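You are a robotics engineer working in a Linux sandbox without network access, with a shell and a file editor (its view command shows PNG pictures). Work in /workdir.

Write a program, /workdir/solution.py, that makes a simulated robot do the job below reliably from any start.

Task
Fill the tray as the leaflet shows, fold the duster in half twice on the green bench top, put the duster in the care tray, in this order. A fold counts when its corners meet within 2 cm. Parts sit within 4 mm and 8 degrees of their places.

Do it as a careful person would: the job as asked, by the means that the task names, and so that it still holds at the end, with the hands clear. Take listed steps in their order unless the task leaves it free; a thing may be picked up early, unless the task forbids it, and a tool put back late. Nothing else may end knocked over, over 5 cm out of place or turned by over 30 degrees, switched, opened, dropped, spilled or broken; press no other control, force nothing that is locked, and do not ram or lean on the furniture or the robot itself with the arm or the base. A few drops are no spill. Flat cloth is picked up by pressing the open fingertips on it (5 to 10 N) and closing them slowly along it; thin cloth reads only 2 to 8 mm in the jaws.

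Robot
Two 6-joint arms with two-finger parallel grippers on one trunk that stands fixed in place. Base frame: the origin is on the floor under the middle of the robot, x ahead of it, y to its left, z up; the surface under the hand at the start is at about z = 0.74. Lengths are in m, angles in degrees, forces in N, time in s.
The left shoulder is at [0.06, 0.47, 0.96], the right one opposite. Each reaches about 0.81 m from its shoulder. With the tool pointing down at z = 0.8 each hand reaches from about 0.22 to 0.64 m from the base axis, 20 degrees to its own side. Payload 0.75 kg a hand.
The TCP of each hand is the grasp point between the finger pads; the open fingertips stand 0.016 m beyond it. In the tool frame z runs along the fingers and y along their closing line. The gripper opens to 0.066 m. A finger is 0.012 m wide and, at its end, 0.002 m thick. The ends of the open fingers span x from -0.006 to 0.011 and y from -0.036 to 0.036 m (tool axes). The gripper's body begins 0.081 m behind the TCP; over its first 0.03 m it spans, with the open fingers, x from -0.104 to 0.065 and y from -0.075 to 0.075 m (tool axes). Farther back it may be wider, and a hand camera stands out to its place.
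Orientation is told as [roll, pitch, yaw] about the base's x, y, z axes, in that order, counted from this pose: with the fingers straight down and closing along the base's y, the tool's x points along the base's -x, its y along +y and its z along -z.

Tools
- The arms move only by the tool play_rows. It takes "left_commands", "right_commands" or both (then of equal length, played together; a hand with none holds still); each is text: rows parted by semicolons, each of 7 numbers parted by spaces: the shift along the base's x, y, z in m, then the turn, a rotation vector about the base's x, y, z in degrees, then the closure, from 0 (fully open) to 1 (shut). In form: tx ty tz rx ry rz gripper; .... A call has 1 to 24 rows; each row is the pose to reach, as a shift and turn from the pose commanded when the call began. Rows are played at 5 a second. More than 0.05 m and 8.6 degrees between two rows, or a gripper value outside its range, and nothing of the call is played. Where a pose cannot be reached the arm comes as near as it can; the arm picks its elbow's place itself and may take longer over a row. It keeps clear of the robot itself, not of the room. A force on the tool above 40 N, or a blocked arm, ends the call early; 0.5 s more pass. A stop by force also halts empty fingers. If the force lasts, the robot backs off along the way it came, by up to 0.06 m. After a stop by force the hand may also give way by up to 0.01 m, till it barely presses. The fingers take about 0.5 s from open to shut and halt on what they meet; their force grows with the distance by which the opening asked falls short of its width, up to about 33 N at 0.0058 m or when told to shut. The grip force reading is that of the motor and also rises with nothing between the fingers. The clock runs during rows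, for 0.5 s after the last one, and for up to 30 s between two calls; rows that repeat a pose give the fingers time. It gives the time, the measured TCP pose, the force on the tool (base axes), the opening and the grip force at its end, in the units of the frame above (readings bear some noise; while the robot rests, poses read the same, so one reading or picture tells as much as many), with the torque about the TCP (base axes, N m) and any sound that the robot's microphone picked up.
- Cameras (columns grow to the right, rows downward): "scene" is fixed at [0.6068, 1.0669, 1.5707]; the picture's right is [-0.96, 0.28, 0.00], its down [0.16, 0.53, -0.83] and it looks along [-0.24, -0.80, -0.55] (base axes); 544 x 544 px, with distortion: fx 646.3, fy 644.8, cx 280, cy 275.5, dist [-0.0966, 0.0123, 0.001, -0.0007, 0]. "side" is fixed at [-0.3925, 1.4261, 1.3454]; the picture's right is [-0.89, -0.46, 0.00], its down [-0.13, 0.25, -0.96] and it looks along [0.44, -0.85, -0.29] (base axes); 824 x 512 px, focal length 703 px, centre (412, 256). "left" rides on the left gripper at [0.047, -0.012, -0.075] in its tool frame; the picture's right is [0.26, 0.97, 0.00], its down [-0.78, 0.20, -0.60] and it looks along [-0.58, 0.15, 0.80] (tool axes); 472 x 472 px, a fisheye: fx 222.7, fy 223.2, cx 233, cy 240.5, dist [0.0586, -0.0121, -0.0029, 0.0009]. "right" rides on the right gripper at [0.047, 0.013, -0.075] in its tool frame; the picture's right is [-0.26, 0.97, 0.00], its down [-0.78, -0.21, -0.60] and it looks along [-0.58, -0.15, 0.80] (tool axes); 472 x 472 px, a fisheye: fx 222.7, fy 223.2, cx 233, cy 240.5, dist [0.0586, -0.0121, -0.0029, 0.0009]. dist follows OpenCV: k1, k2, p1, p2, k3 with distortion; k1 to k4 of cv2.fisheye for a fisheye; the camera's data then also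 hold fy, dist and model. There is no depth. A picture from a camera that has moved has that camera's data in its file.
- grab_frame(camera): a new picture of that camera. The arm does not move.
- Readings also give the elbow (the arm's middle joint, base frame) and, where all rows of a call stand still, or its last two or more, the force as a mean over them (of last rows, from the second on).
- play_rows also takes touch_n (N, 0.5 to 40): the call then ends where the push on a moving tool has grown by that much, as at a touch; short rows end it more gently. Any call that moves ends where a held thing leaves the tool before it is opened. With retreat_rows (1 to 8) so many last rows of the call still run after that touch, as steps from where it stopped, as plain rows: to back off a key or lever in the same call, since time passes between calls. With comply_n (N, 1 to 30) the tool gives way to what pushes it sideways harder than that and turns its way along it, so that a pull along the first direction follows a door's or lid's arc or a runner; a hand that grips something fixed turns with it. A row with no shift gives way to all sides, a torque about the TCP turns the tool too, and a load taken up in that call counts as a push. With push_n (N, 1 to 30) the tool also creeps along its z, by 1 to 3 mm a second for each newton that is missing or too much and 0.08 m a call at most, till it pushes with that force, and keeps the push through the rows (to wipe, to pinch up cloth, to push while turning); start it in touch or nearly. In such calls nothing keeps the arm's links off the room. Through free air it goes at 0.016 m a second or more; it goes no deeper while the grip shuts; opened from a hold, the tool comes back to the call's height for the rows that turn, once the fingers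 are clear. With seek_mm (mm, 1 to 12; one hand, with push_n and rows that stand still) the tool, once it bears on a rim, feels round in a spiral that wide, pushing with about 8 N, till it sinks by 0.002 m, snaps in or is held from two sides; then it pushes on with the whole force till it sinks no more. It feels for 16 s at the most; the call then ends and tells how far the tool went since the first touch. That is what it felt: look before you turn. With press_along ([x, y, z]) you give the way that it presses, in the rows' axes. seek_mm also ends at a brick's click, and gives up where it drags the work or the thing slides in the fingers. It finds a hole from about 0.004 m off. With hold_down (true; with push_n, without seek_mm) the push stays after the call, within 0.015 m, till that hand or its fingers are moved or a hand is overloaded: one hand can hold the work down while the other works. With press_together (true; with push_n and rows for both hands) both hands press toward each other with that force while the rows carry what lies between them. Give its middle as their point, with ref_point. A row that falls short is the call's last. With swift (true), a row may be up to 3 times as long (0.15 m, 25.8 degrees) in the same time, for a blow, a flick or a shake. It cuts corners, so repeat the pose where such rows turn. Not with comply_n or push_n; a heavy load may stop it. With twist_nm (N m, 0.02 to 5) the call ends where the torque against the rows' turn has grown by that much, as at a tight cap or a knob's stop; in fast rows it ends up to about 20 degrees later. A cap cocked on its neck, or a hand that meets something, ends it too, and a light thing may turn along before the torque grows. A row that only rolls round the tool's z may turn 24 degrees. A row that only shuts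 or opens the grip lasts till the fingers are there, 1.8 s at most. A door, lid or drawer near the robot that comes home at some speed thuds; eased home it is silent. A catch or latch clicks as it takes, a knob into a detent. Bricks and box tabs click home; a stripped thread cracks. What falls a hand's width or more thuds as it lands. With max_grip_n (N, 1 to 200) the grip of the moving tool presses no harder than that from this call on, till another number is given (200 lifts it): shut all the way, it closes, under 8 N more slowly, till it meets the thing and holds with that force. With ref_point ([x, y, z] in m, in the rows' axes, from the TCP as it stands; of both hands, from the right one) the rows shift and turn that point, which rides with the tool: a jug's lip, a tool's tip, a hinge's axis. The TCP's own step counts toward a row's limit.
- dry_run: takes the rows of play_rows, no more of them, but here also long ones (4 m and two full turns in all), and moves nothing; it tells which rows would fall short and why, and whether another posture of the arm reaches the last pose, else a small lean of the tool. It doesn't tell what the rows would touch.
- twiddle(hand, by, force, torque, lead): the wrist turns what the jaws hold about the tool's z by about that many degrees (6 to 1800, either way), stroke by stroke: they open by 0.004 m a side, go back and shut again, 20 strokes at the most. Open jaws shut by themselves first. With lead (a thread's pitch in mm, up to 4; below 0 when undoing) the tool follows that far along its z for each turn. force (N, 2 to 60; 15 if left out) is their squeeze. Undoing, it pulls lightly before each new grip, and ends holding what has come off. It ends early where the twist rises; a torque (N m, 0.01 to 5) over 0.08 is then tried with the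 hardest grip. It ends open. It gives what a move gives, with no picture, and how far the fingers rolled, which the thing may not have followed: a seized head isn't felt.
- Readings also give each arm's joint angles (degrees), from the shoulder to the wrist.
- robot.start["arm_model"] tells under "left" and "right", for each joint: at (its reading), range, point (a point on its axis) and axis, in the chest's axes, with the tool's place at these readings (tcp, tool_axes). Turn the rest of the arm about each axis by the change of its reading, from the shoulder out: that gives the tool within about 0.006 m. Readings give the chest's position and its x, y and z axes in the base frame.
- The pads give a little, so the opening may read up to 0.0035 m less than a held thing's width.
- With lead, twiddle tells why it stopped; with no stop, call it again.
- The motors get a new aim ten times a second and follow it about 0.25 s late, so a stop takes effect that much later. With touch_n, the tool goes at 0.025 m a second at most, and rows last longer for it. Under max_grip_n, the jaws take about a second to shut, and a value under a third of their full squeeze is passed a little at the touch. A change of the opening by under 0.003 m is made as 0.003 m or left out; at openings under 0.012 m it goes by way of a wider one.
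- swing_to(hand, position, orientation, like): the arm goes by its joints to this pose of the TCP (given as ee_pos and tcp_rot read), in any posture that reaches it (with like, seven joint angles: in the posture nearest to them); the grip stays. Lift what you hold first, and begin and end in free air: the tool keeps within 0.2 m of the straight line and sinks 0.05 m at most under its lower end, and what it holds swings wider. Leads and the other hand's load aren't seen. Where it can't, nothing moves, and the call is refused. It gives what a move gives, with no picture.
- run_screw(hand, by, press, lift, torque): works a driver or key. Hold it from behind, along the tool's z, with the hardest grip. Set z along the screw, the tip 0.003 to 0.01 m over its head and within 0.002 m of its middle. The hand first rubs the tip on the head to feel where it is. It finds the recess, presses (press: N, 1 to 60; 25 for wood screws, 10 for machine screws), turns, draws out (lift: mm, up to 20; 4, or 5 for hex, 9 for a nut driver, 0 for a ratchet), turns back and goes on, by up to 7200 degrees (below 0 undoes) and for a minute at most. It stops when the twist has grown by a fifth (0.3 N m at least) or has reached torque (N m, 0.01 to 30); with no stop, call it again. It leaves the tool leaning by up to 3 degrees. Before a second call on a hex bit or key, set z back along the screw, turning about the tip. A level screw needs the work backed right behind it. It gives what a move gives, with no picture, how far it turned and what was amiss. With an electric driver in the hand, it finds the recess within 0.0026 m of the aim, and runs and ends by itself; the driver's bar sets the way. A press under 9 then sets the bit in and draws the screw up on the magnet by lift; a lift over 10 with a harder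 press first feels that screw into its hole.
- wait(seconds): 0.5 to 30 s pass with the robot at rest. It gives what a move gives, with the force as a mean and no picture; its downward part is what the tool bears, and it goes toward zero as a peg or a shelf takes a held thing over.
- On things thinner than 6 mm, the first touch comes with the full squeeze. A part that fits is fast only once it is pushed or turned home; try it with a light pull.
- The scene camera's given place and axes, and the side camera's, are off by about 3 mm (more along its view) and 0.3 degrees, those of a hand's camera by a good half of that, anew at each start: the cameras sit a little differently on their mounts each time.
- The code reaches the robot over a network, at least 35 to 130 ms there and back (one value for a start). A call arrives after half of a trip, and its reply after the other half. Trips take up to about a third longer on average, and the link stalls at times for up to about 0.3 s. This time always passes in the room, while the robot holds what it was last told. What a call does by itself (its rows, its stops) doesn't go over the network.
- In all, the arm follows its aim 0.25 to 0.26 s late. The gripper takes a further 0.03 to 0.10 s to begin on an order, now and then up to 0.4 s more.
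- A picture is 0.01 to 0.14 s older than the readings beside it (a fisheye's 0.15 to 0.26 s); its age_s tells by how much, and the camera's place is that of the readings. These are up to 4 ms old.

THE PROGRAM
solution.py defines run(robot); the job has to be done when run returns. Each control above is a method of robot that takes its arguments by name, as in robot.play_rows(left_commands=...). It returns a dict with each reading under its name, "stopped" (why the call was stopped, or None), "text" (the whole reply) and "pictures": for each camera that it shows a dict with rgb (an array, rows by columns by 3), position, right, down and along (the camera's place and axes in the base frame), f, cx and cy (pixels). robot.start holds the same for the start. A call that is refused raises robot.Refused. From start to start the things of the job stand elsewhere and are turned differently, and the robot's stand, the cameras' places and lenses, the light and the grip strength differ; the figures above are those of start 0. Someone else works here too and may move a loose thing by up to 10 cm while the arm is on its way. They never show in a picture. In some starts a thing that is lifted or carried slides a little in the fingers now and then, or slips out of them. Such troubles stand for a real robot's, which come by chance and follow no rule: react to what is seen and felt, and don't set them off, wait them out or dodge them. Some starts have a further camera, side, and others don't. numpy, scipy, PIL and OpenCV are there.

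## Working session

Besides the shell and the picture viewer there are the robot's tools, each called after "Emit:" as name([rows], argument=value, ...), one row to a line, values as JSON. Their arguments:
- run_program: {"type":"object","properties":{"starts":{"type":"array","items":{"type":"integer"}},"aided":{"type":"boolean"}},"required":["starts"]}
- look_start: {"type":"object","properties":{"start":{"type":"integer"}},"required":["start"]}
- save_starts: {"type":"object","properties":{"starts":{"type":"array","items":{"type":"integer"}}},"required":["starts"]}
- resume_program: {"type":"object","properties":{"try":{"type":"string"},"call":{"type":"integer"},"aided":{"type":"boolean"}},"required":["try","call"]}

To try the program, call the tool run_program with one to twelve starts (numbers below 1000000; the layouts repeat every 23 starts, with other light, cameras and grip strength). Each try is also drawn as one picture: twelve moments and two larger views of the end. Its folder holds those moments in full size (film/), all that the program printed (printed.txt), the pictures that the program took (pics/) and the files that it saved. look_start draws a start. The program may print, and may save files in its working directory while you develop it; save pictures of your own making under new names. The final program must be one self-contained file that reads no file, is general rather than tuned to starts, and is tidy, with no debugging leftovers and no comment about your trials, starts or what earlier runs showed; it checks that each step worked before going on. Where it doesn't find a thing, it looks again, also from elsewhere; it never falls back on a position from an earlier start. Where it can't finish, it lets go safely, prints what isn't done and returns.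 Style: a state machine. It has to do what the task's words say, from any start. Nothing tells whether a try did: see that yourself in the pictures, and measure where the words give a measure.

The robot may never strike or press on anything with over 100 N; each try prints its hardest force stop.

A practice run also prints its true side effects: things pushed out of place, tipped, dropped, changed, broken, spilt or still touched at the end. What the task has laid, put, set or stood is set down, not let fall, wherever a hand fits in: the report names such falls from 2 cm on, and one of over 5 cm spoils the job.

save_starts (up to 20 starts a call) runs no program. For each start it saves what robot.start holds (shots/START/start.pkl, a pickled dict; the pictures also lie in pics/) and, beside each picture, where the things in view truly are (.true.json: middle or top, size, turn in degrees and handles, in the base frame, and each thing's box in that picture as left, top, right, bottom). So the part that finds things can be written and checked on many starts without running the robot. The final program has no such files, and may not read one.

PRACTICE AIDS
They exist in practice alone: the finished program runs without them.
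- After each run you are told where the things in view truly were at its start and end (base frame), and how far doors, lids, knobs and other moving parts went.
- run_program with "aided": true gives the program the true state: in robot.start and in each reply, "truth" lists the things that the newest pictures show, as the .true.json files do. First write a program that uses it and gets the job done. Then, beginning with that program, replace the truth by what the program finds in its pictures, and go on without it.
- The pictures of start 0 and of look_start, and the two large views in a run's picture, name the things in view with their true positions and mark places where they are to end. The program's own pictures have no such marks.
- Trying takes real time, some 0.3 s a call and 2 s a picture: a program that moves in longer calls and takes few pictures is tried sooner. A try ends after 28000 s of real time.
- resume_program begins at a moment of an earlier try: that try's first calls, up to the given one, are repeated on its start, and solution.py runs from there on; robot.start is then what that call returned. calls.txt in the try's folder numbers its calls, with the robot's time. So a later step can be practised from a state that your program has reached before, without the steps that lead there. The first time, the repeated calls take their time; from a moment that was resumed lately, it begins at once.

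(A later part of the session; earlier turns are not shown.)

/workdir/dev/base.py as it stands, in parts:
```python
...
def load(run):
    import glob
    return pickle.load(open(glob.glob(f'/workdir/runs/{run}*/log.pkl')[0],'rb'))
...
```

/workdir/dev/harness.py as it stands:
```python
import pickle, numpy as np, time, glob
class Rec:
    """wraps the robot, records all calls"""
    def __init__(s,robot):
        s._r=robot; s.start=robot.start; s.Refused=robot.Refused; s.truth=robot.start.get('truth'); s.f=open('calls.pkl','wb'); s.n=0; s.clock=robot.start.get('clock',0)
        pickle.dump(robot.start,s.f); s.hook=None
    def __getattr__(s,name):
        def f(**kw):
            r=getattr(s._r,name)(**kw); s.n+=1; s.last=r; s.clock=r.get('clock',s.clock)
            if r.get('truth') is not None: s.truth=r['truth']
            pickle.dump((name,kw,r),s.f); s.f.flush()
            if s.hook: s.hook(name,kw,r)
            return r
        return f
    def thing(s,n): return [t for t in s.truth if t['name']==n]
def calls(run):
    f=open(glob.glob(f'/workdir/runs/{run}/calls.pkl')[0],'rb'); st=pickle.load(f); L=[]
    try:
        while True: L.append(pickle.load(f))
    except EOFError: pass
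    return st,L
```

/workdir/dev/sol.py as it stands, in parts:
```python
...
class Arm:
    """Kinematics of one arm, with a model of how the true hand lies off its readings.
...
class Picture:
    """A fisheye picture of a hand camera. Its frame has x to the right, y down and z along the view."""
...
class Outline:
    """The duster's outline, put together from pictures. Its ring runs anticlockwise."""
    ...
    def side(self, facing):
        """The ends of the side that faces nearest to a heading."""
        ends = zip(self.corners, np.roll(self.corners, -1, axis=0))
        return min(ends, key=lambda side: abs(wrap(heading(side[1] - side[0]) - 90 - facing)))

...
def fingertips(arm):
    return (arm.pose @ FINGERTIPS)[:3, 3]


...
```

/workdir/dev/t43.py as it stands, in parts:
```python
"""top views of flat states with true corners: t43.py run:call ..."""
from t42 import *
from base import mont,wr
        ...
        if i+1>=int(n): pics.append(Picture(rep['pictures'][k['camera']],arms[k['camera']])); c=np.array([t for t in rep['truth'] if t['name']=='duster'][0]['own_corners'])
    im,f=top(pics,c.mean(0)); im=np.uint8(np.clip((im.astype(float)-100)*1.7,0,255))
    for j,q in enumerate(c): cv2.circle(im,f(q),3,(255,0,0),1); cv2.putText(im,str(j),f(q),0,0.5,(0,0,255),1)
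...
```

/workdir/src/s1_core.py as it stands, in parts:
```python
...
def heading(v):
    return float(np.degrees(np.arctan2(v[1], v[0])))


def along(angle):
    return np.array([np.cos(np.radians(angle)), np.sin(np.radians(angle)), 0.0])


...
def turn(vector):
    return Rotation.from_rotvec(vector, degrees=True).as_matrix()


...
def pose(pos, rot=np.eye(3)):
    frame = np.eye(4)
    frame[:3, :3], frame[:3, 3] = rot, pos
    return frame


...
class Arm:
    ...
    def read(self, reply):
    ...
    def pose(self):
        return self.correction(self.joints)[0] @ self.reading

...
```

View /workdir/dev/a.png

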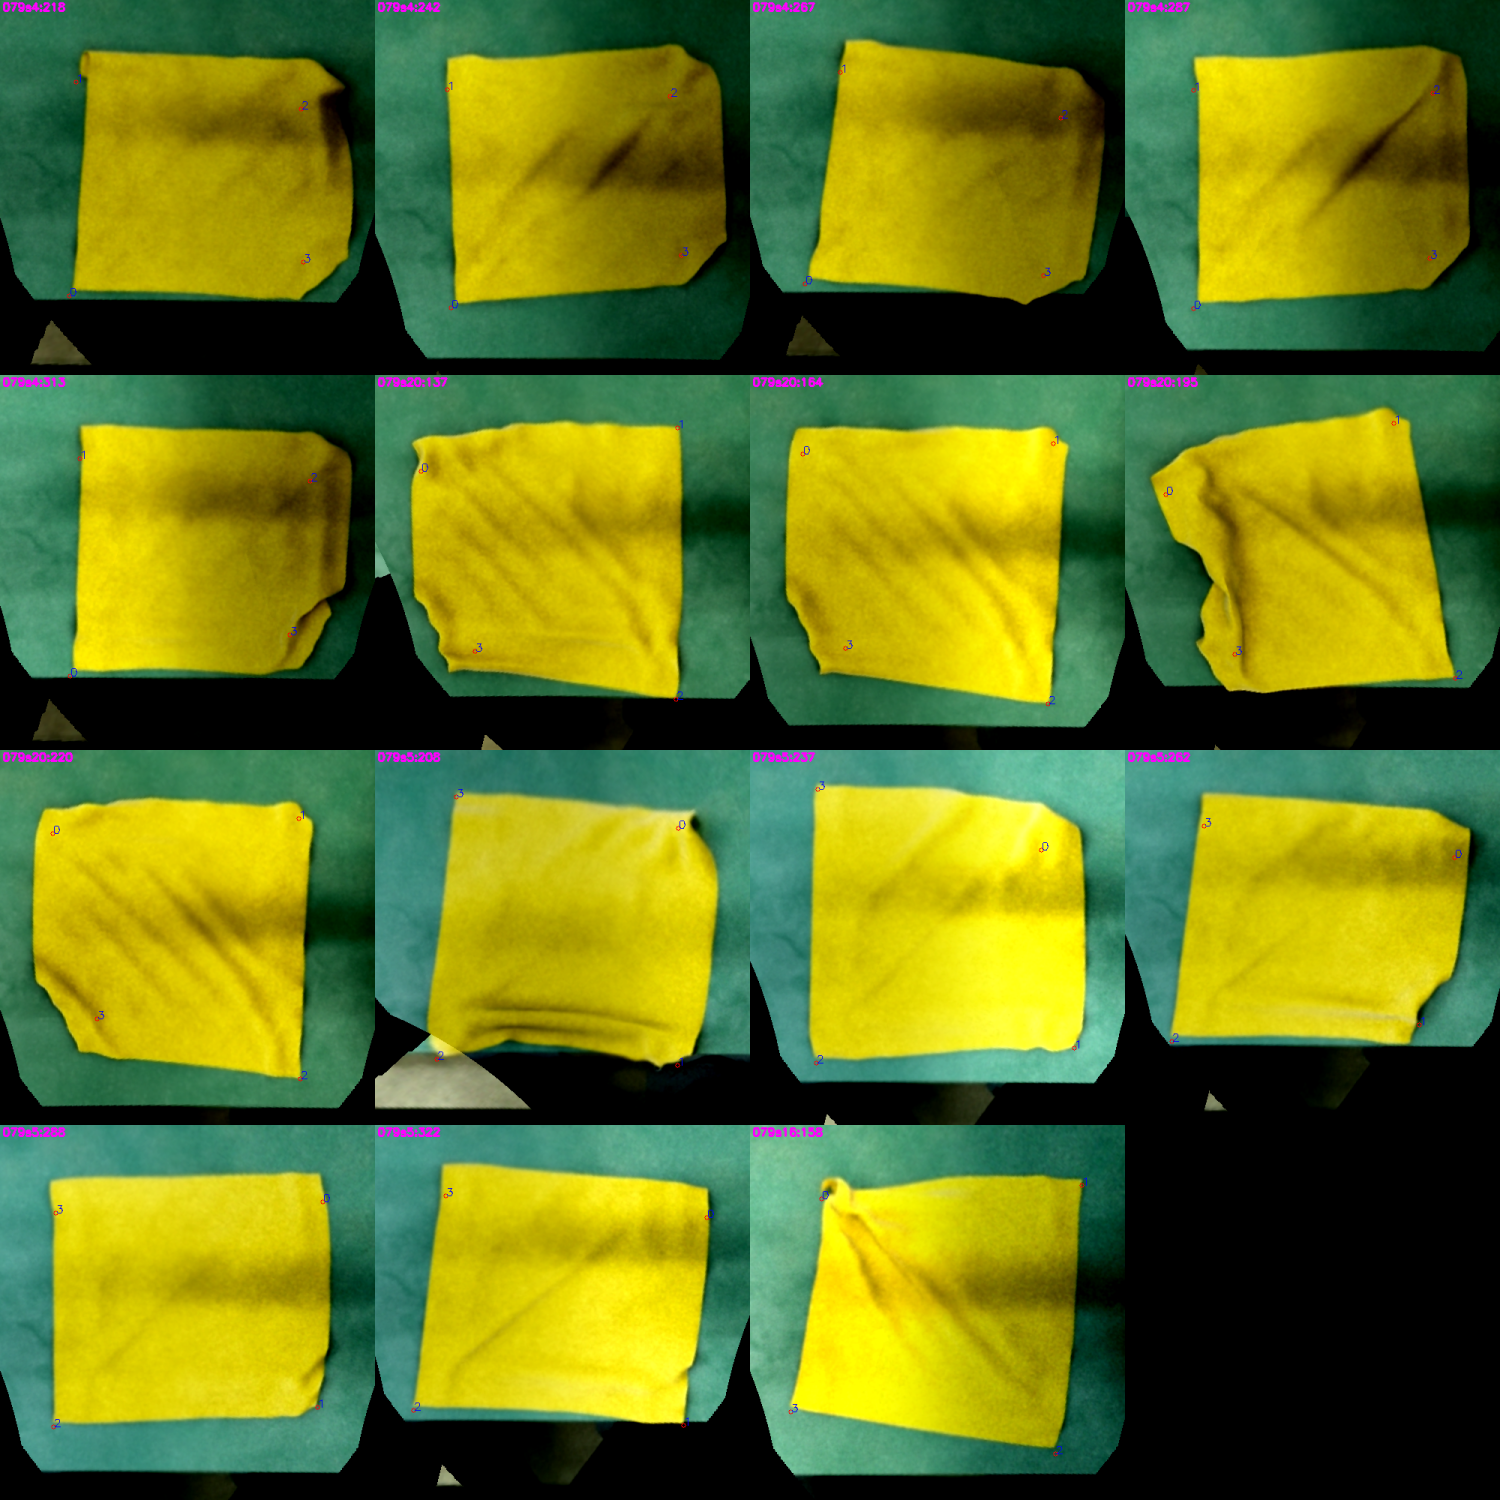

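```bash
cd /workdir/dev; for s in 1 6 7 12 18; do grep -B1 -E "look area 0.2[5-7].*GAPS 10.*20.*21.*30" ../runs/079_start$s/log.txt | grep TRUE | head -1; done; grep -h "stretch span" ../runs/079_*/log.txt | awk '{print $5,$7,$9}' | sort -k2,2n -k1,1n | awk '{printf "%s/%s:%s  ",$1,$2,$3}'; echo; cat ../runs/079_start6/calls.txt | sed -n 238,262p | cut -c1-150
```

```text
301 551   TRUE look ('(341 69 741) (328 47 741) (327 63 741) (346 69 747)', 0.25, 0.766)
262 479   TRUE look ('(287 73 741) (288 72 742) (276 70 741) (290 75 744)', 0.26, 0.756)
245 451   TRUE look ('(295 117 741) (294 114 741) (297 113 742) (296 116 743)', 0.24, 0.761)
237 466   TRUE look ('(289 59 741) (285 62 743) (288 62 751) (291 47 741)', 0.24, 0.766)
296 542   TRUE look ('(299 120 751) (293 117 742) (275 108 741) (298 119 746)', 0.27, 0.758)
85/94:18.2  93/94:5.8  93/94:5.8  93/94:7.8  94/94:5.4  95/94:11.8  101/94:8.7  172/213:-2.3  172/213:-2.7  183/213:-2.3  183/213:-4.2  185/213:-2.4  195/213:-2.3  196/213:-0.3  196/213:-4.1  196/213:18.4  198/213:-3.5  199/213:19.2  201/213:-1.4  202/213:15.6  202/213:26.0  203/213:19.0  206/213:22.7  209/213:18.0  210/213:11.9  210/213:12.4  211/213:5.4  211/213:8.2  212/213:12.0  212/213:5.8  212/213:6.7  212/213:7.6  212/213:8.5  212/213:8.6  213/213:-3.5  213/213:10.8  213/213:13.8  213/213:7.9  215/213:11.3  217/213:-2.9  263/264:4.1  263/264:5.9  264/264:5.0  264/264:6.3  266/264:4.2  266/264:7.0  269/264:4.6  271/264:6.0  118/320:-4.0  169/320:-3.2  173/320:-3.6  173/320:-4.5  179/320:-4.2  190/320:-3.3  190/320:-3.8  198/320:-2.5  203/320:-1.7  209/320:-3.4  212/320:-3.9  212/320:-4.2  226/320:-1.1  227/320:-0.7  228/320:-2.4  231/320:-3.9  233/320:1.0  242/320:-1.7  247/320:-2.4  248/320:0.3  265/320:1.4  269/320:3.6  303/320:3.4  309/320:15.6  318/320:7.0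  318/320:7.1  319/320:10.8  319/320:11.3  320/320:11.2  321/320:6.8  321/320:8.5  323/320:7.0  
238 435.8 s grab_frame
239 437.6 s play_rows
240 440.2 s play_rows
241 442.9 s play_rows
242 445.5 s play_rows
243 448.1 s play_rows
244 450.7 s play_rows
245 453.3 s play_rows
246 454.8 s play_rows
247 456.0 s play_rows
248 457.2 s play_rows
249 461.6 s play_rows
250 462.6 s play_rows
251 462.7 s grab_frame
252 465.1 s play_rows
253 466.9 s play_rows
254 467.0 s grab_frame
255 472.5 s play_rows
256 473.9 s play_rows
257 474.0 s grab_frame
258 475.5 s play_rows
259 476.7 s play_rows
260 479.3 s play_rows
261 479.4 s grab_frame
262 479.6 s grab_frame
```

```bash
cd /workdir/dev; sed -i 's/im,f=top(pics,c.mean(0));/H=float(os.environ.get("H",0.2)); im,f=top(pics,c.mean(0) if H>0.15 else Outline(pics).middle,H);/; s/^from t42 import \*/from t42 import *\nimport os/' t43.py; H=0.115 python t43.py 079s1:300 079s6:261 079s7:244 079s12:236 079s16:300 079s18:295 079s21:231 068s7:262 068s12:241 068s13:180 068s14:220 068s15:315 068s17:306 068s18:253 068s19:214
```

```text
(no output)
```

View /workdir/dev/a.png

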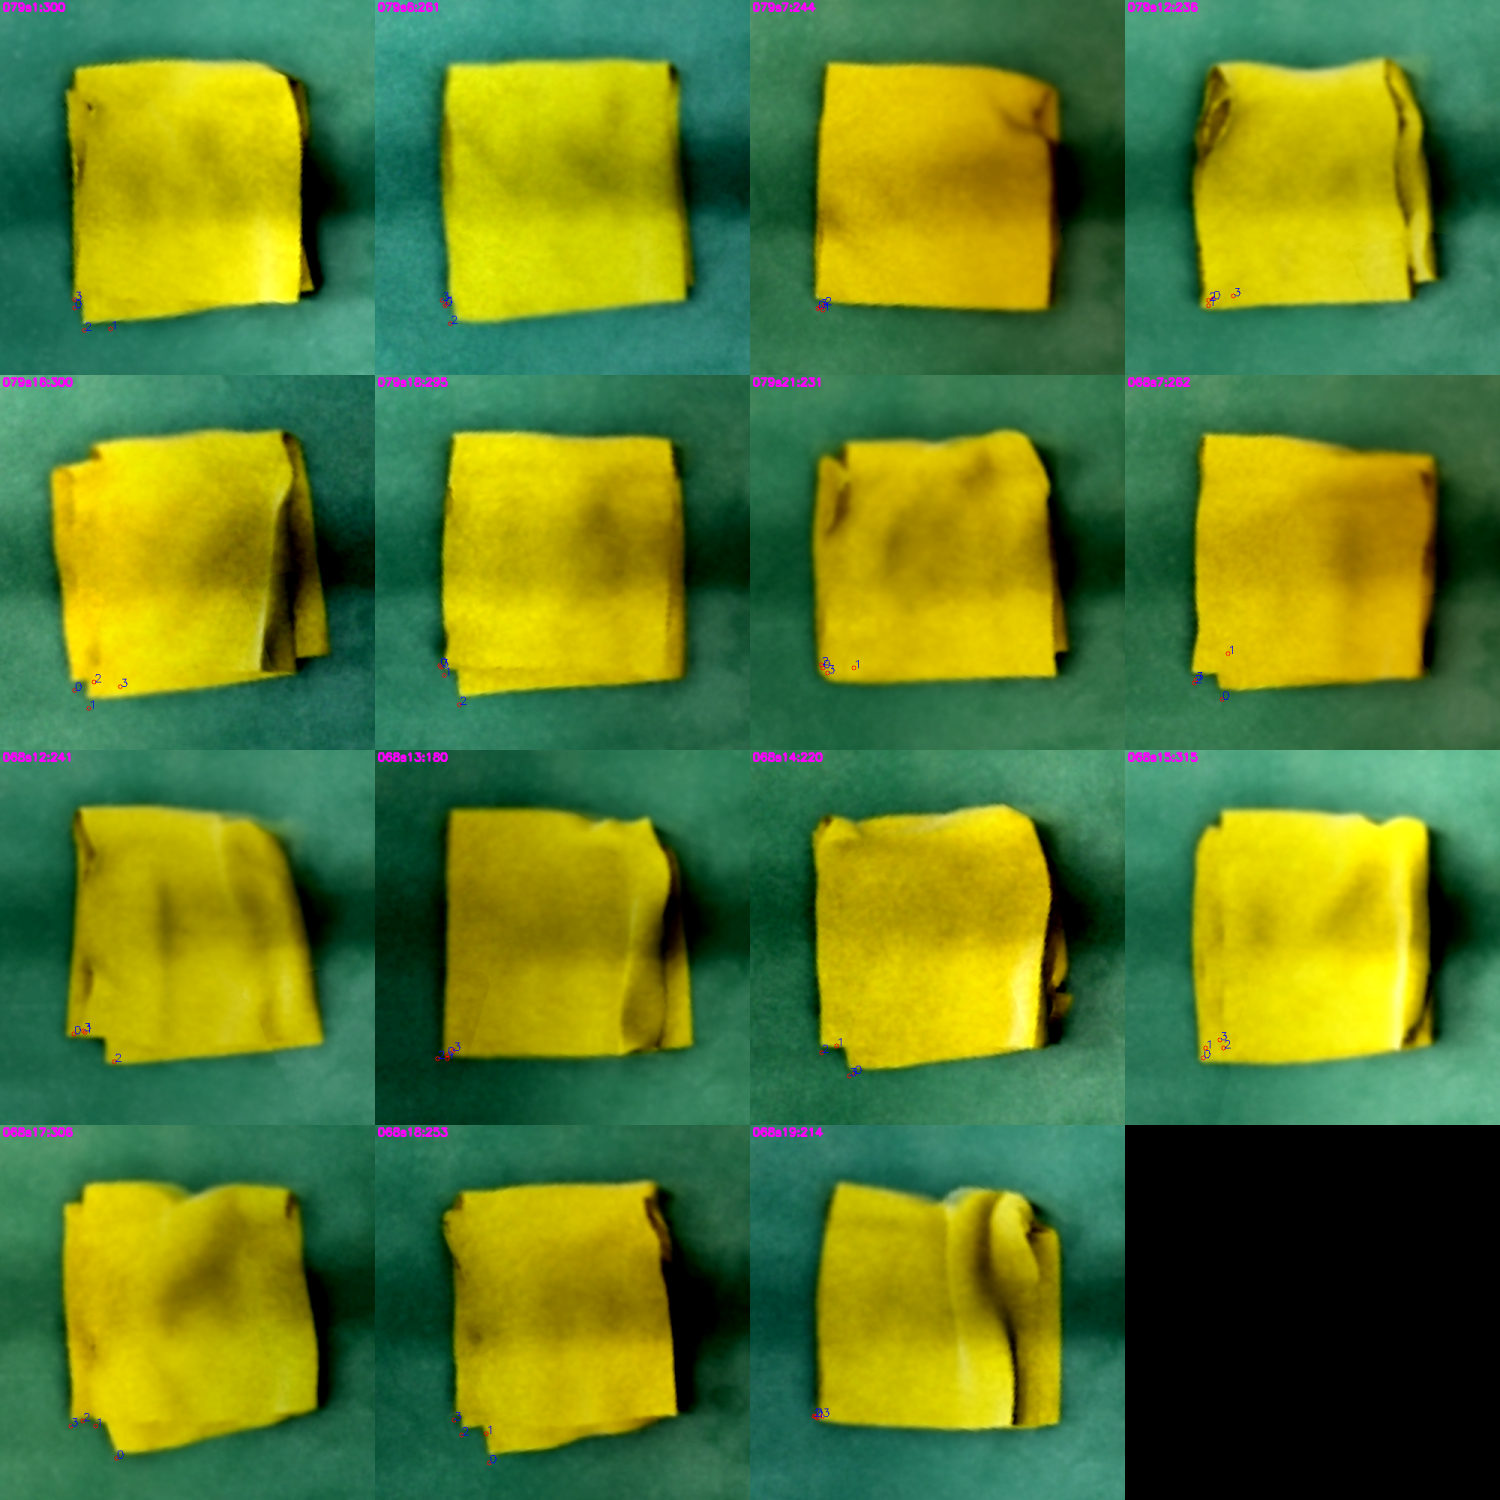

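```bash
cd /workdir/dev; cat t42.py | head -20; cat > t46.py <<'E'
"""stack measures against truth: t46.py run:call ..."""
from t42 import *
def getlook(a):
    run,n=a.split(':'); r,s=run.split('s'); st,L=calls(f'{r}_start{s}'); arms={h:Arm(h,st) for h in('left','right')}
    for h,(e,c) in pickle.load(open(f'/workdir/runs/{r}_start{s}/cal.pkl','rb')).items(): arms[h].errors,arms[h].camera_shift=e,c
    pics=[]
    for i,(name,k,rep) in enumerate(L[:int(n)+1]):
        if 'left_ee_pos' in rep:
            for x in arms.values(): x.read(rep)
        if i+1>=int(n): pics.append(Picture(rep['pictures'][k['camera']],arms[k['camera']])); c=np.array([t for t in rep['truth'] if t['name']=='duster'][0]['own_corners'])
    return pics,c
if __name__=='__main__':
  for a in sys.argv[1:]:
    pics,c=getlook(a); o=Outline(pics[:1]); o2=Outline(pics)
    p,q=o.side(90); F=pose(q,turn(UP*heading(p-q))); loc=lambda P:((P[:,:2]-F[:2,3])@F[:2,:2])
    R=loc(o.ring); x,y=R.T; near=R[(x<0.05)&(y>-0.06)]
    pick=lambda S,ang:S[(S@along(ang)[:2]).argmax()]
    A=pick(near,110); B=pick(near,160); R2=loc(o2.ring); x2,y2=R2.T
    xr=np.median(x2[(x2<0.04)&(np.abs(y2+0.115)<0.012)]); xl=np.median(x[(x<0.04)&(np.abs(y+0.035)<0.01)]); far=np.median(x[(x>0.1)&(np.abs(y+0.035)<0.015)])
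    w=-np.min(y2[(x2<xr+0.05)]); G=np.linalg.norm(c[:,None]-c,axis=2).max()
    print(a,'G %.0f'%(G*1e3),'A',(A*1e3).round(),'B',(B*1e3).round(),'xr %.0f xl %.0f len %.0f w %.0f'%(xr*1e3,xl*1e3,(far-B[0])*1e3,w*1e3),'true',*[(v*1e3).round() for v in loc(c)])
E
python t46.py 079s1:300 079s6:261 079s7:244 079s12:236 079s16:300 079s18:295 079s21:231 068s7:262 068s12:241 068s13:180 068s14:220 068s15:315 068s17:306 068s18:253 068s19:214
```

```text
"""flat states: shear seen against true, from each picture and both"""
from data import *
import os,sys
def flats(runs):
  for d in sorted(sum((glob.glob('/workdir/runs/%s_*'%r) for r in runs),[])):
    run=d[14:]
    if not os.path.exists(d+'/cal.pkl'): continue
    st,L=calls(run); arms={h:Arm(h,st) for h in('left','right')}
    for h,(e,c) in pickle.load(open(d+'/cal.pkl','rb')).items(): arms[h].errors,arms[h].camera_shift=e,c
    prev=None
    for i,(n,k,r) in enumerate(L):
        if 'left_ee_pos' in r:
            for a in arms.values(): a.read(r)
        if n=='grab_frame' and k['camera'] in arms:
            t=[t for t in r['truth'] if t['name']=='duster']
            if not t: prev=None; continue
            c=np.array(t[0]['own_corners']); D=np.linalg.norm(c[:,None]-c,axis=2)
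            if min(D[j,(j+1)%4] for j in range(4))<0.23 or t[0]['top_z']>0.8: continue
            p=Picture(r['pictures'][k['camera']],arms[k['camera']]); p.i=i+1; p.run=run
            if k['camera']=='right' and prev is not None and prev.i==i: yield prev,p,c
079s1:300 G 29 A [ 4. -5.] B [ 2. -7.] xr 9 xl 2 len 160 w 149 true [12. -1.] [ -2. -22.] [-3. -6.] [17. -1.]
079s6:261 G 15 A [ 7. -3.] B [ 3. -7.] xr 7 xl 1 len 158 w 152 true [13.  1.] [14.  0.] [ 2. -1.] [16.  3.]
079s7:244 G 5 A [ 7. -2.] B [ 2. -7.] xr -0 xl -0 len 148 w 152 true [-3. -5.] [-4. -8.] [-0. -8.] [-2. -5.]
079s12:236 G 18 A [22. -2.] B [19. -5.] xr 21 xl 19 len 151 w 149 true [ 25. -10.] [21. -7.] [24. -7.] [ 27. -22.]
079s16:300 G 28 A [16. -1.] B [  2. -13.] xr 2 xl -0 len 156 w 162 true [ 8. -3.] [ -4. -11.] [ 12. -16.] [  7. -31.]
079s18:295 G 29 A [20. -2.] B [  1. -14.] xr 10 xl 3 len 164 w 151 true [20.  1.] [14. -2.] [ -4. -12.] [19. -0.]
079s21:231 G 20 A [11. -2.] B [  2. -10.] xr 3 xl 0 len 149 w 157 true [11. -5.] [ 11. -24.] [13. -4.] [ 8. -8.]
068s7:262 G 28 A [16.  0.] B [  4. -19.] xr 11 xl 3 len 157 w 148 true [ -3. -19.] [ 25. -22.] [ 7. -2.] [ 9. -3.]
068s12:241 G 30 A [23.  0.] B [  5. -28.] xr 15 xl 5 len 160 w 157 true [22. -4.] [ 23. -11.] [  6. -30.] [ 24. -10.]
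068s13:180 G 11 A [ 6. -0.] B [ 1. -4.] xr 3 xl 0 len 154 w 155 true [ 3. -3.] [ 1. -4.] [0. 2.] [ 6. -7.]
068s14:220 G 24 A [22. -0.] B [  4. -21.] xr 9 xl 3 len 155 w 156 true [  1. -21.] [ 18. -11.] [15. -1.] [  0. -18.]
068s15:315 G 15 A [ 6. -3.] B [ 3. -7.] xr 7 xl 1 len 156 w 148 true [ 6. -6.] [12. -7.] [ 12. -18.] [ 17. -16.]
068s17:306 G 34 A [31. -0.] B [  6. -29.] xr 17 xl 5 len 168 w 156 true [  3. -27.] [ 24. -15.] [28. -7.] [25.  0.]
068s18:253 G 35 A [29. -1.] B [  4. -21.] xr 16 xl 4 len 164 w 141 true [ -1. -19.] [ 17. -18.] [17. -3.] [26.  1.]
068s19:214 G 5 A [ 6. -2.] B [ 2. -7.] xr 2 xl -0 len 146 w 152 true [ 6. -1.] [ 5. -2.] [ 6. -0.] [ 6. -5.]
```

```bash
cd /workdir/dev; for d in ../runs/079_*; do grep -E "look area (1.0|0.9)|FOLD$|SMOOTH$" $d/log.txt | awk -v d=${d##*_} '/look/{l=$0} /FOLD|SMOOTH/{if(l!="")print d,l,$3; l=""}' ; done | sed 's/front.*GAPS//' | cut -c1-120; grep -A14 -m1 "PEEL" ../runs/079_start21/log.txt | cut -c1-160
```

```text
start1 220 410    look area 1.01 stray 5 fit 7 sides [287. 283. 292. 287.] diag [398. 414.]   SMOOTH
start1 230 424    look area 1.03 stray 5 fit 8 sides [291. 286. 292. 288.] diag [410. 409.]   FOLD
start12 166 321    look area 1.04 stray 5 fit 11 sides [289. 291. 288. 291.] diag [411. 409.]   FOLD
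start16 220 403    look area 1.00 stray 4 fit 10 sides [290. 288. 274. 286.] diag [403. 403.]   FOLD
start18 212 395    look area 1.02 stray 6 fit 9 sides [291. 288. 293. 280.] diag [415. 399.]   SMOOTH
start18 222 409    look area 1.04 stray 5 fit 9 sides [290. 290. 293. 286.] diag [411. 408.]   FOLD
start2 166 306    look area 0.99 stray 15 fit 12 sides [294. 289. 267. 288.] diag [415. 389.]   SMOOTH
start2 175 318    look area 1.01 stray 18 fit 8 sides [291. 290. 270. 290.] diag [403. 403.]   SMOOTH
start2 185 332    look area 1.01 stray 18 fit 8 sides [292. 290. 272. 286.] diag [402. 404.]   SMOOTH
start2 221 395    look area 0.96 stray 12 fit 13 sides [285. 280. 264. 291.] diag [400. 391.]   SMOOTH
start2 231 409    look area 1.00 stray 13 fit 11 sides [293. 283. 272. 293.] diag [401. 404.]   SMOOTH
start2 241 423    look area 0.99 stray 14 fit 10 sides [295. 284. 267. 295.] diag [408. 398.]   SMOOTH
start2 272 478    look area 1.00 stray 14 fit 12 sides [290. 282. 269. 297.] diag [403. 401.]   SMOOTH
start2 283 493    look area 1.01 stray 10 fit 12 sides [293. 290. 268. 293.] diag [401. 408.]   SMOOTH
start2 294 509    look area 1.01 stray 11 fit 13 sides [295. 289. 267. 297.] diag [410. 401.]   SMOOTH
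start2 324 564    look area 1.01 stray 13 fit 14 sides [295. 290. 269. 297.] diag [409. 404.]   SMOOTH
start2 334 578    look area 1.02 stray 11 fit 14 sides [295. 292. 270. 297.] diag [406. 410.]   SMOOTH
start2 344 591    look area 1.01 stray 15 fit 14 sides [295. 292. 268. 298.] diag [413. 402.]   SMOOTH
start21 137 245    look area 0.99 stray 5 fit 14 sides [281. 287. 276. 289.] diag [413. 388.]   SMOOTH
start21 147 259    look area 1.04 stray 4 fit 8 sides [292. 289. 290. 291.] diag [414. 408.]   SMOOTH
start21 158 274    look area 1.05 stray 3 fit 9 sides [291. 291. 293. 293.] diag [413. 412.]   FOLD
start22 176 320    look area 0.98 stray 3 fit 15 sides [285. 289. 284. 285.] diag [418. 389.]   SMOOTH
start22 185 333    look area 1.04 stray 3 fit 9 sides [293. 291. 290. 293.] diag [414. 411.]   FOLD
start6 170 329    look area 1.00 stray 4 fit 14 sides [288. 286. 285. 278.] diag [388. 415.]   SMOOTH
start6 179 341    look area 1.04 stray 4 fit 11 sides [291. 288. 290. 287.] diag [403. 414.]   SMOOTH
start6 189 356    look area 1.03 stray 4 fit 11 sides [291. 287. 292. 285.] diag [406. 410.]   FOLD
start7 166 301    look area 0.99 stray 7 fit 13 sides [285. 284. 288. 274.] diag [387. 412.]   SMOOTH
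start7 175 313    look area 1.03 stray 4 fit 9 sides [291. 288. 291. 286.] diag [409. 409.]   FOLD
232 430 PEEL
234 436    press [304.  54.]-135/0
236 440    come_down [-1.0206 -0.7151  0.7383  0.0478 -0.0747 -0.0496]
240 451    stroke 0.0
241 452 SETBACK the fingers missed the duster
243 455 SPREAD
246 458   TRUE look ('(286 80 742) (289 57 740) (292 76 741) (286 73 741)', 0.25, 0.769)
246 458    look area 0.26 stray 10 fit 142 sides [145. 130. 131. 140.] diag [197. 188.] front 224 quad [275. -74. 426. -57. 421.  90. 275.  80.] GAPS 10:23 20:7
246 458    choose_pair most 320 forth
246 458 HANG
247 461    press [311.  67.]-93/0 [405. -18.]19/0
252 472    come_down [-5.0559 -3.0736 -0.3973 -0.0528  0.4677 -1.0923]
256 483    come_down [ 2.4949  2.6422  9.682   1.0351 -0.2042  0.4254]
266 497    stroke 1.6 0.0
267 498 SETBACK the fingers missed the duster
```

```bash
cd /workdir/dev; cat > t47.py <<'E'
from data import *
import sys
st,L=calls(sys.argv[1]); arms={h:Arm(h,st) for h in('left','right')}
for h,(e,c) in pickle.load(open(f'/workdir/runs/{sys.argv[1]}/cal.pkl','rb')).items(): arms[h].errors,arms[h].camera_shift=e,c
np.set_printoptions(precision=1,suppress=True)
for i,(n,k,r) in enumerate(L):
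    if 'left_ee_pos' in r:
        for a in arms.values(): a.read(r)
    if int(sys.argv[2])<=i+1<=int(sys.argv[3]) and n=='play_rows':
        print(i+1,{q:v for q,v in k.items() if 'comm' not in q and q!='press_along'},*['| %s n%d %s w%.1f F%s'%(h[0],k[h+'_commands'].count(';')+1,(fingertips(a)*1e3).round(),a.width*1e3,a.force) for h,a in arms.items() if h+'_commands' in k],(r['stopped'] or '')[:90])
E
python t47.py 079_start21 220 267 | cut -c1-250
```

```text
220 {} | l n6 [308.  47. 908.] w2.8 F[ 2.5 -5.5 -1. ] | r n6 [311. -49. 910.] w2.5 F[ 2.4  6.3 -1.6] 
222 {} | l n24 [365.  48. 769.] w2.8 F[-1.8  0.5  0.7] | r n24 [366. -49. 767.] w2.3 F[-1.3 -0.2  1.4] 
223 {} | l n4 [401.  48. 750.] w2.8 F[-2.9  1.8  0.8] | r n4 [402. -48. 751.] w2.5 F[-3.3 -0.9  2.9] 
225 {} | l n3 [404.  51. 750.] w21.9 F[-1.3  1.1  0.7] | r n3 [402. -49. 751.] w20.7 F[-4.2 -2.6  6.3] 
226 {} | l n5 [451.  48. 859.] w21.9 F[-11.4   8.2   3.5] | r n5 [442. -53. 809.] w21.4 F[ 0.   0.1 -0.5] 
227 {} | l n9 [402.  82. 753.] w43.7 F[-2.6  2.2  0. ] | r n9 [431. -69. 886.] w44.4 F[-2.8 -2.9 -0.9] stopped in row 4 (left hand): the force on the tool passed its limit at 40 N (the readings
228 {} | l n3 [414.  78. 760.] w65.5 F[ 9.  -6.6  8.9] | r n3 [431. -67. 887.] w65.5 F[-3.8 -2.1  0. ] 
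229 {} | l n5 [401.  86. 848.] w65.8 F[ 0.2 -1.2 -1.1] | r n5 [431. -67. 887.] w65.5 F[-3.4 -2.7  0.2] 
230 {} | l n9 [ 359.  114. 1010.] w65.8 F[ 1.5 -2.2 -0.4] | r n9 [ 358. -116.  996.] w65.5 F[2.  2.1 0.2] 
233 {} | r n14 [ 325. -471.  974.] w65.5 F[2.1 0.5 0. ] 
234 {} | l n8 [300.  59. 838.] w35.9 F[-2.4  2.8  1.1] 
235 {} | l n4 [307.  51. 773.] w35.9 F[ 0.6 -0.4 -0.1] 
236 {} | l n10 [303.  53. 757.] w35.9 F[ 0.3 -0.7  0.9] 
237 {} | l n4 [303.  53. 743.] w35.9 F[-0.8  0.2  7.3] 
238 {'push_n': 6} | l n3 [303.  53. 743.] w35.9 F[-0.7  1.2  8.4] 
239 {'push_n': 6} | l n3 [303.  53. 743.] w35.9 F[-1.1  1.4  7.4] 
240 {'push_n': 6} | l n6 [303.  53. 743.] w0.0 F[-1.   0.5  7.4] 
241 {} | l n2 [299.  61. 753.] w0.0 F[ 0.4 -0.2 -2.5] 
242 {} | l n3 [299.  60. 755.] w66.0 F[ 0.8 -1.8 -1.7] | r n3 [ 324. -471.  973.] w65.5 F[0.9 0.2 0.1] 
243 {} | l n5 [301.  57. 874.] w66.0 F[ 1.2  0.2 -1.3] | r n5 [ 323. -471.  973.] w65.5 F[ 0.1  0.5 -1.1] 
244 {} | l n14 [ 358.  117. 1006.] w66.0 F[ 2.2 -3.   0. ] | r n14 [ 354. -121.  996.] w65.5 F[-1.3 -1.9 -1.1] 
247 {} | l n9 [311.  75. 838.] w40.0 F[-0.6  3.8  0.6] | r n9 [405. -21. 829.] w40.5 F[-3.  -6.1 -0.6] 
248 {} | l n4 [319.  66. 776.] w40.0 F[0.5 3.4 4.8] | r n4 [414. -26. 769.] w40.5 F[ 1.2 -2.9 -3.1] 
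249 {} | l n11 [316.  66. 762.] w40.0 F[-0.3  6.1 11.7] 
250 {} | l n10 [308.  69. 751.] w40.0 F[0.4 4.2 7.1] 
251 {} | l n10 [298.  62. 752.] w40.0 F[-1.1  0.4  2.4] 
252 {} | l n10 [306.  64. 756.] w40.0 F[-2.2 -0.1  2.3] 
253 {} | r n10 [398.  -4. 774.] w40.5 F[1.4 1.8 6.6] 
254 {} | r n11 [403. -11. 767.] w40.5 F[-2.8 -0.5 13.7] 
255 {} | r n10 [409. -15. 766.] w40.5 F[-1.  -0.7 17.8] 
256 {} | r n10 [408. -16. 766.] w40.5 F[-2.7 -2.1 23.2] 
257 {} | l n4 [308.  76. 743.] w39.3 F[ 0.7  2.7 -1.2] | r n4 [413.  -8. 763.] w40.5 F[ -7.7 -11.4  35.8] 
258 {'push_n': 6} | l n3 [309.  75. 743.] w39.6 F[-1.8  4.4 10.8] | r n3 [410. -16. 769.] w40.5 F[-4.4 -5.4 25.1] 
259 {'push_n': 6} | l n3 [309.  75. 743.] w39.8 F[-0.3  1.7  4.5] | r n3 [406. -19. 769.] w40.5 F[ 1.4  3.6 14.5] 
260 {'push_n': 6} | l n3 [309.  73. 743.] w40.0 F[-0.5  1.   3.3] | r n3 [402. -22. 769.] w40.5 F[ 2.3  5.1 10.2] 
261 {'push_n': 6} | l n3 [308.  70. 743.] w40.0 F[-1.5  2.5  6.1] | r n3 [402. -24. 768.] w40.5 F[2.7 5.3 8.7] 
262 {'push_n': 6} | l n3 [308.  70. 743.] w40.0 F[-1.3  2.9  6.1] | r n3 [401. -24. 768.] w40.5 F[1.1 2.4 5.9] 
263 {'push_n': 6} | l n3 [308.  68. 743.] w40.0 F[-0.7  2.5  7.7] | r n3 [402. -24. 768.] w40.5 F[3.3 4.7 7.3] 
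264 {'push_n': 6} | l n3 [308.  67. 743.] w40.0 F[0.4 0.3 6.7] | r n3 [402. -25. 767.] w40.5 F[3.4 5.3 6.3] 
265 {'push_n': 6} | l n3 [308.  67. 743.] w40.0 F[-0.8  0.4  8.5] | r n3 [402. -25. 767.] w40.5 F[3.8 6.  7.9] 
266 {'push_n': 6} | l n7 [308.  66. 743.] w1.6 F[ 0.  -0.5  5.2] | r n7 [402. -26. 766.] w0.0 F[0.7 3.4 6.1] 
267 {} | l n2 [304.  73. 755.] w1.6 F[ 0.  -0.9 -1.8] | r n2 [398. -36. 772.] w0.0 F[ 0.8  0.3 -1. ] 
```

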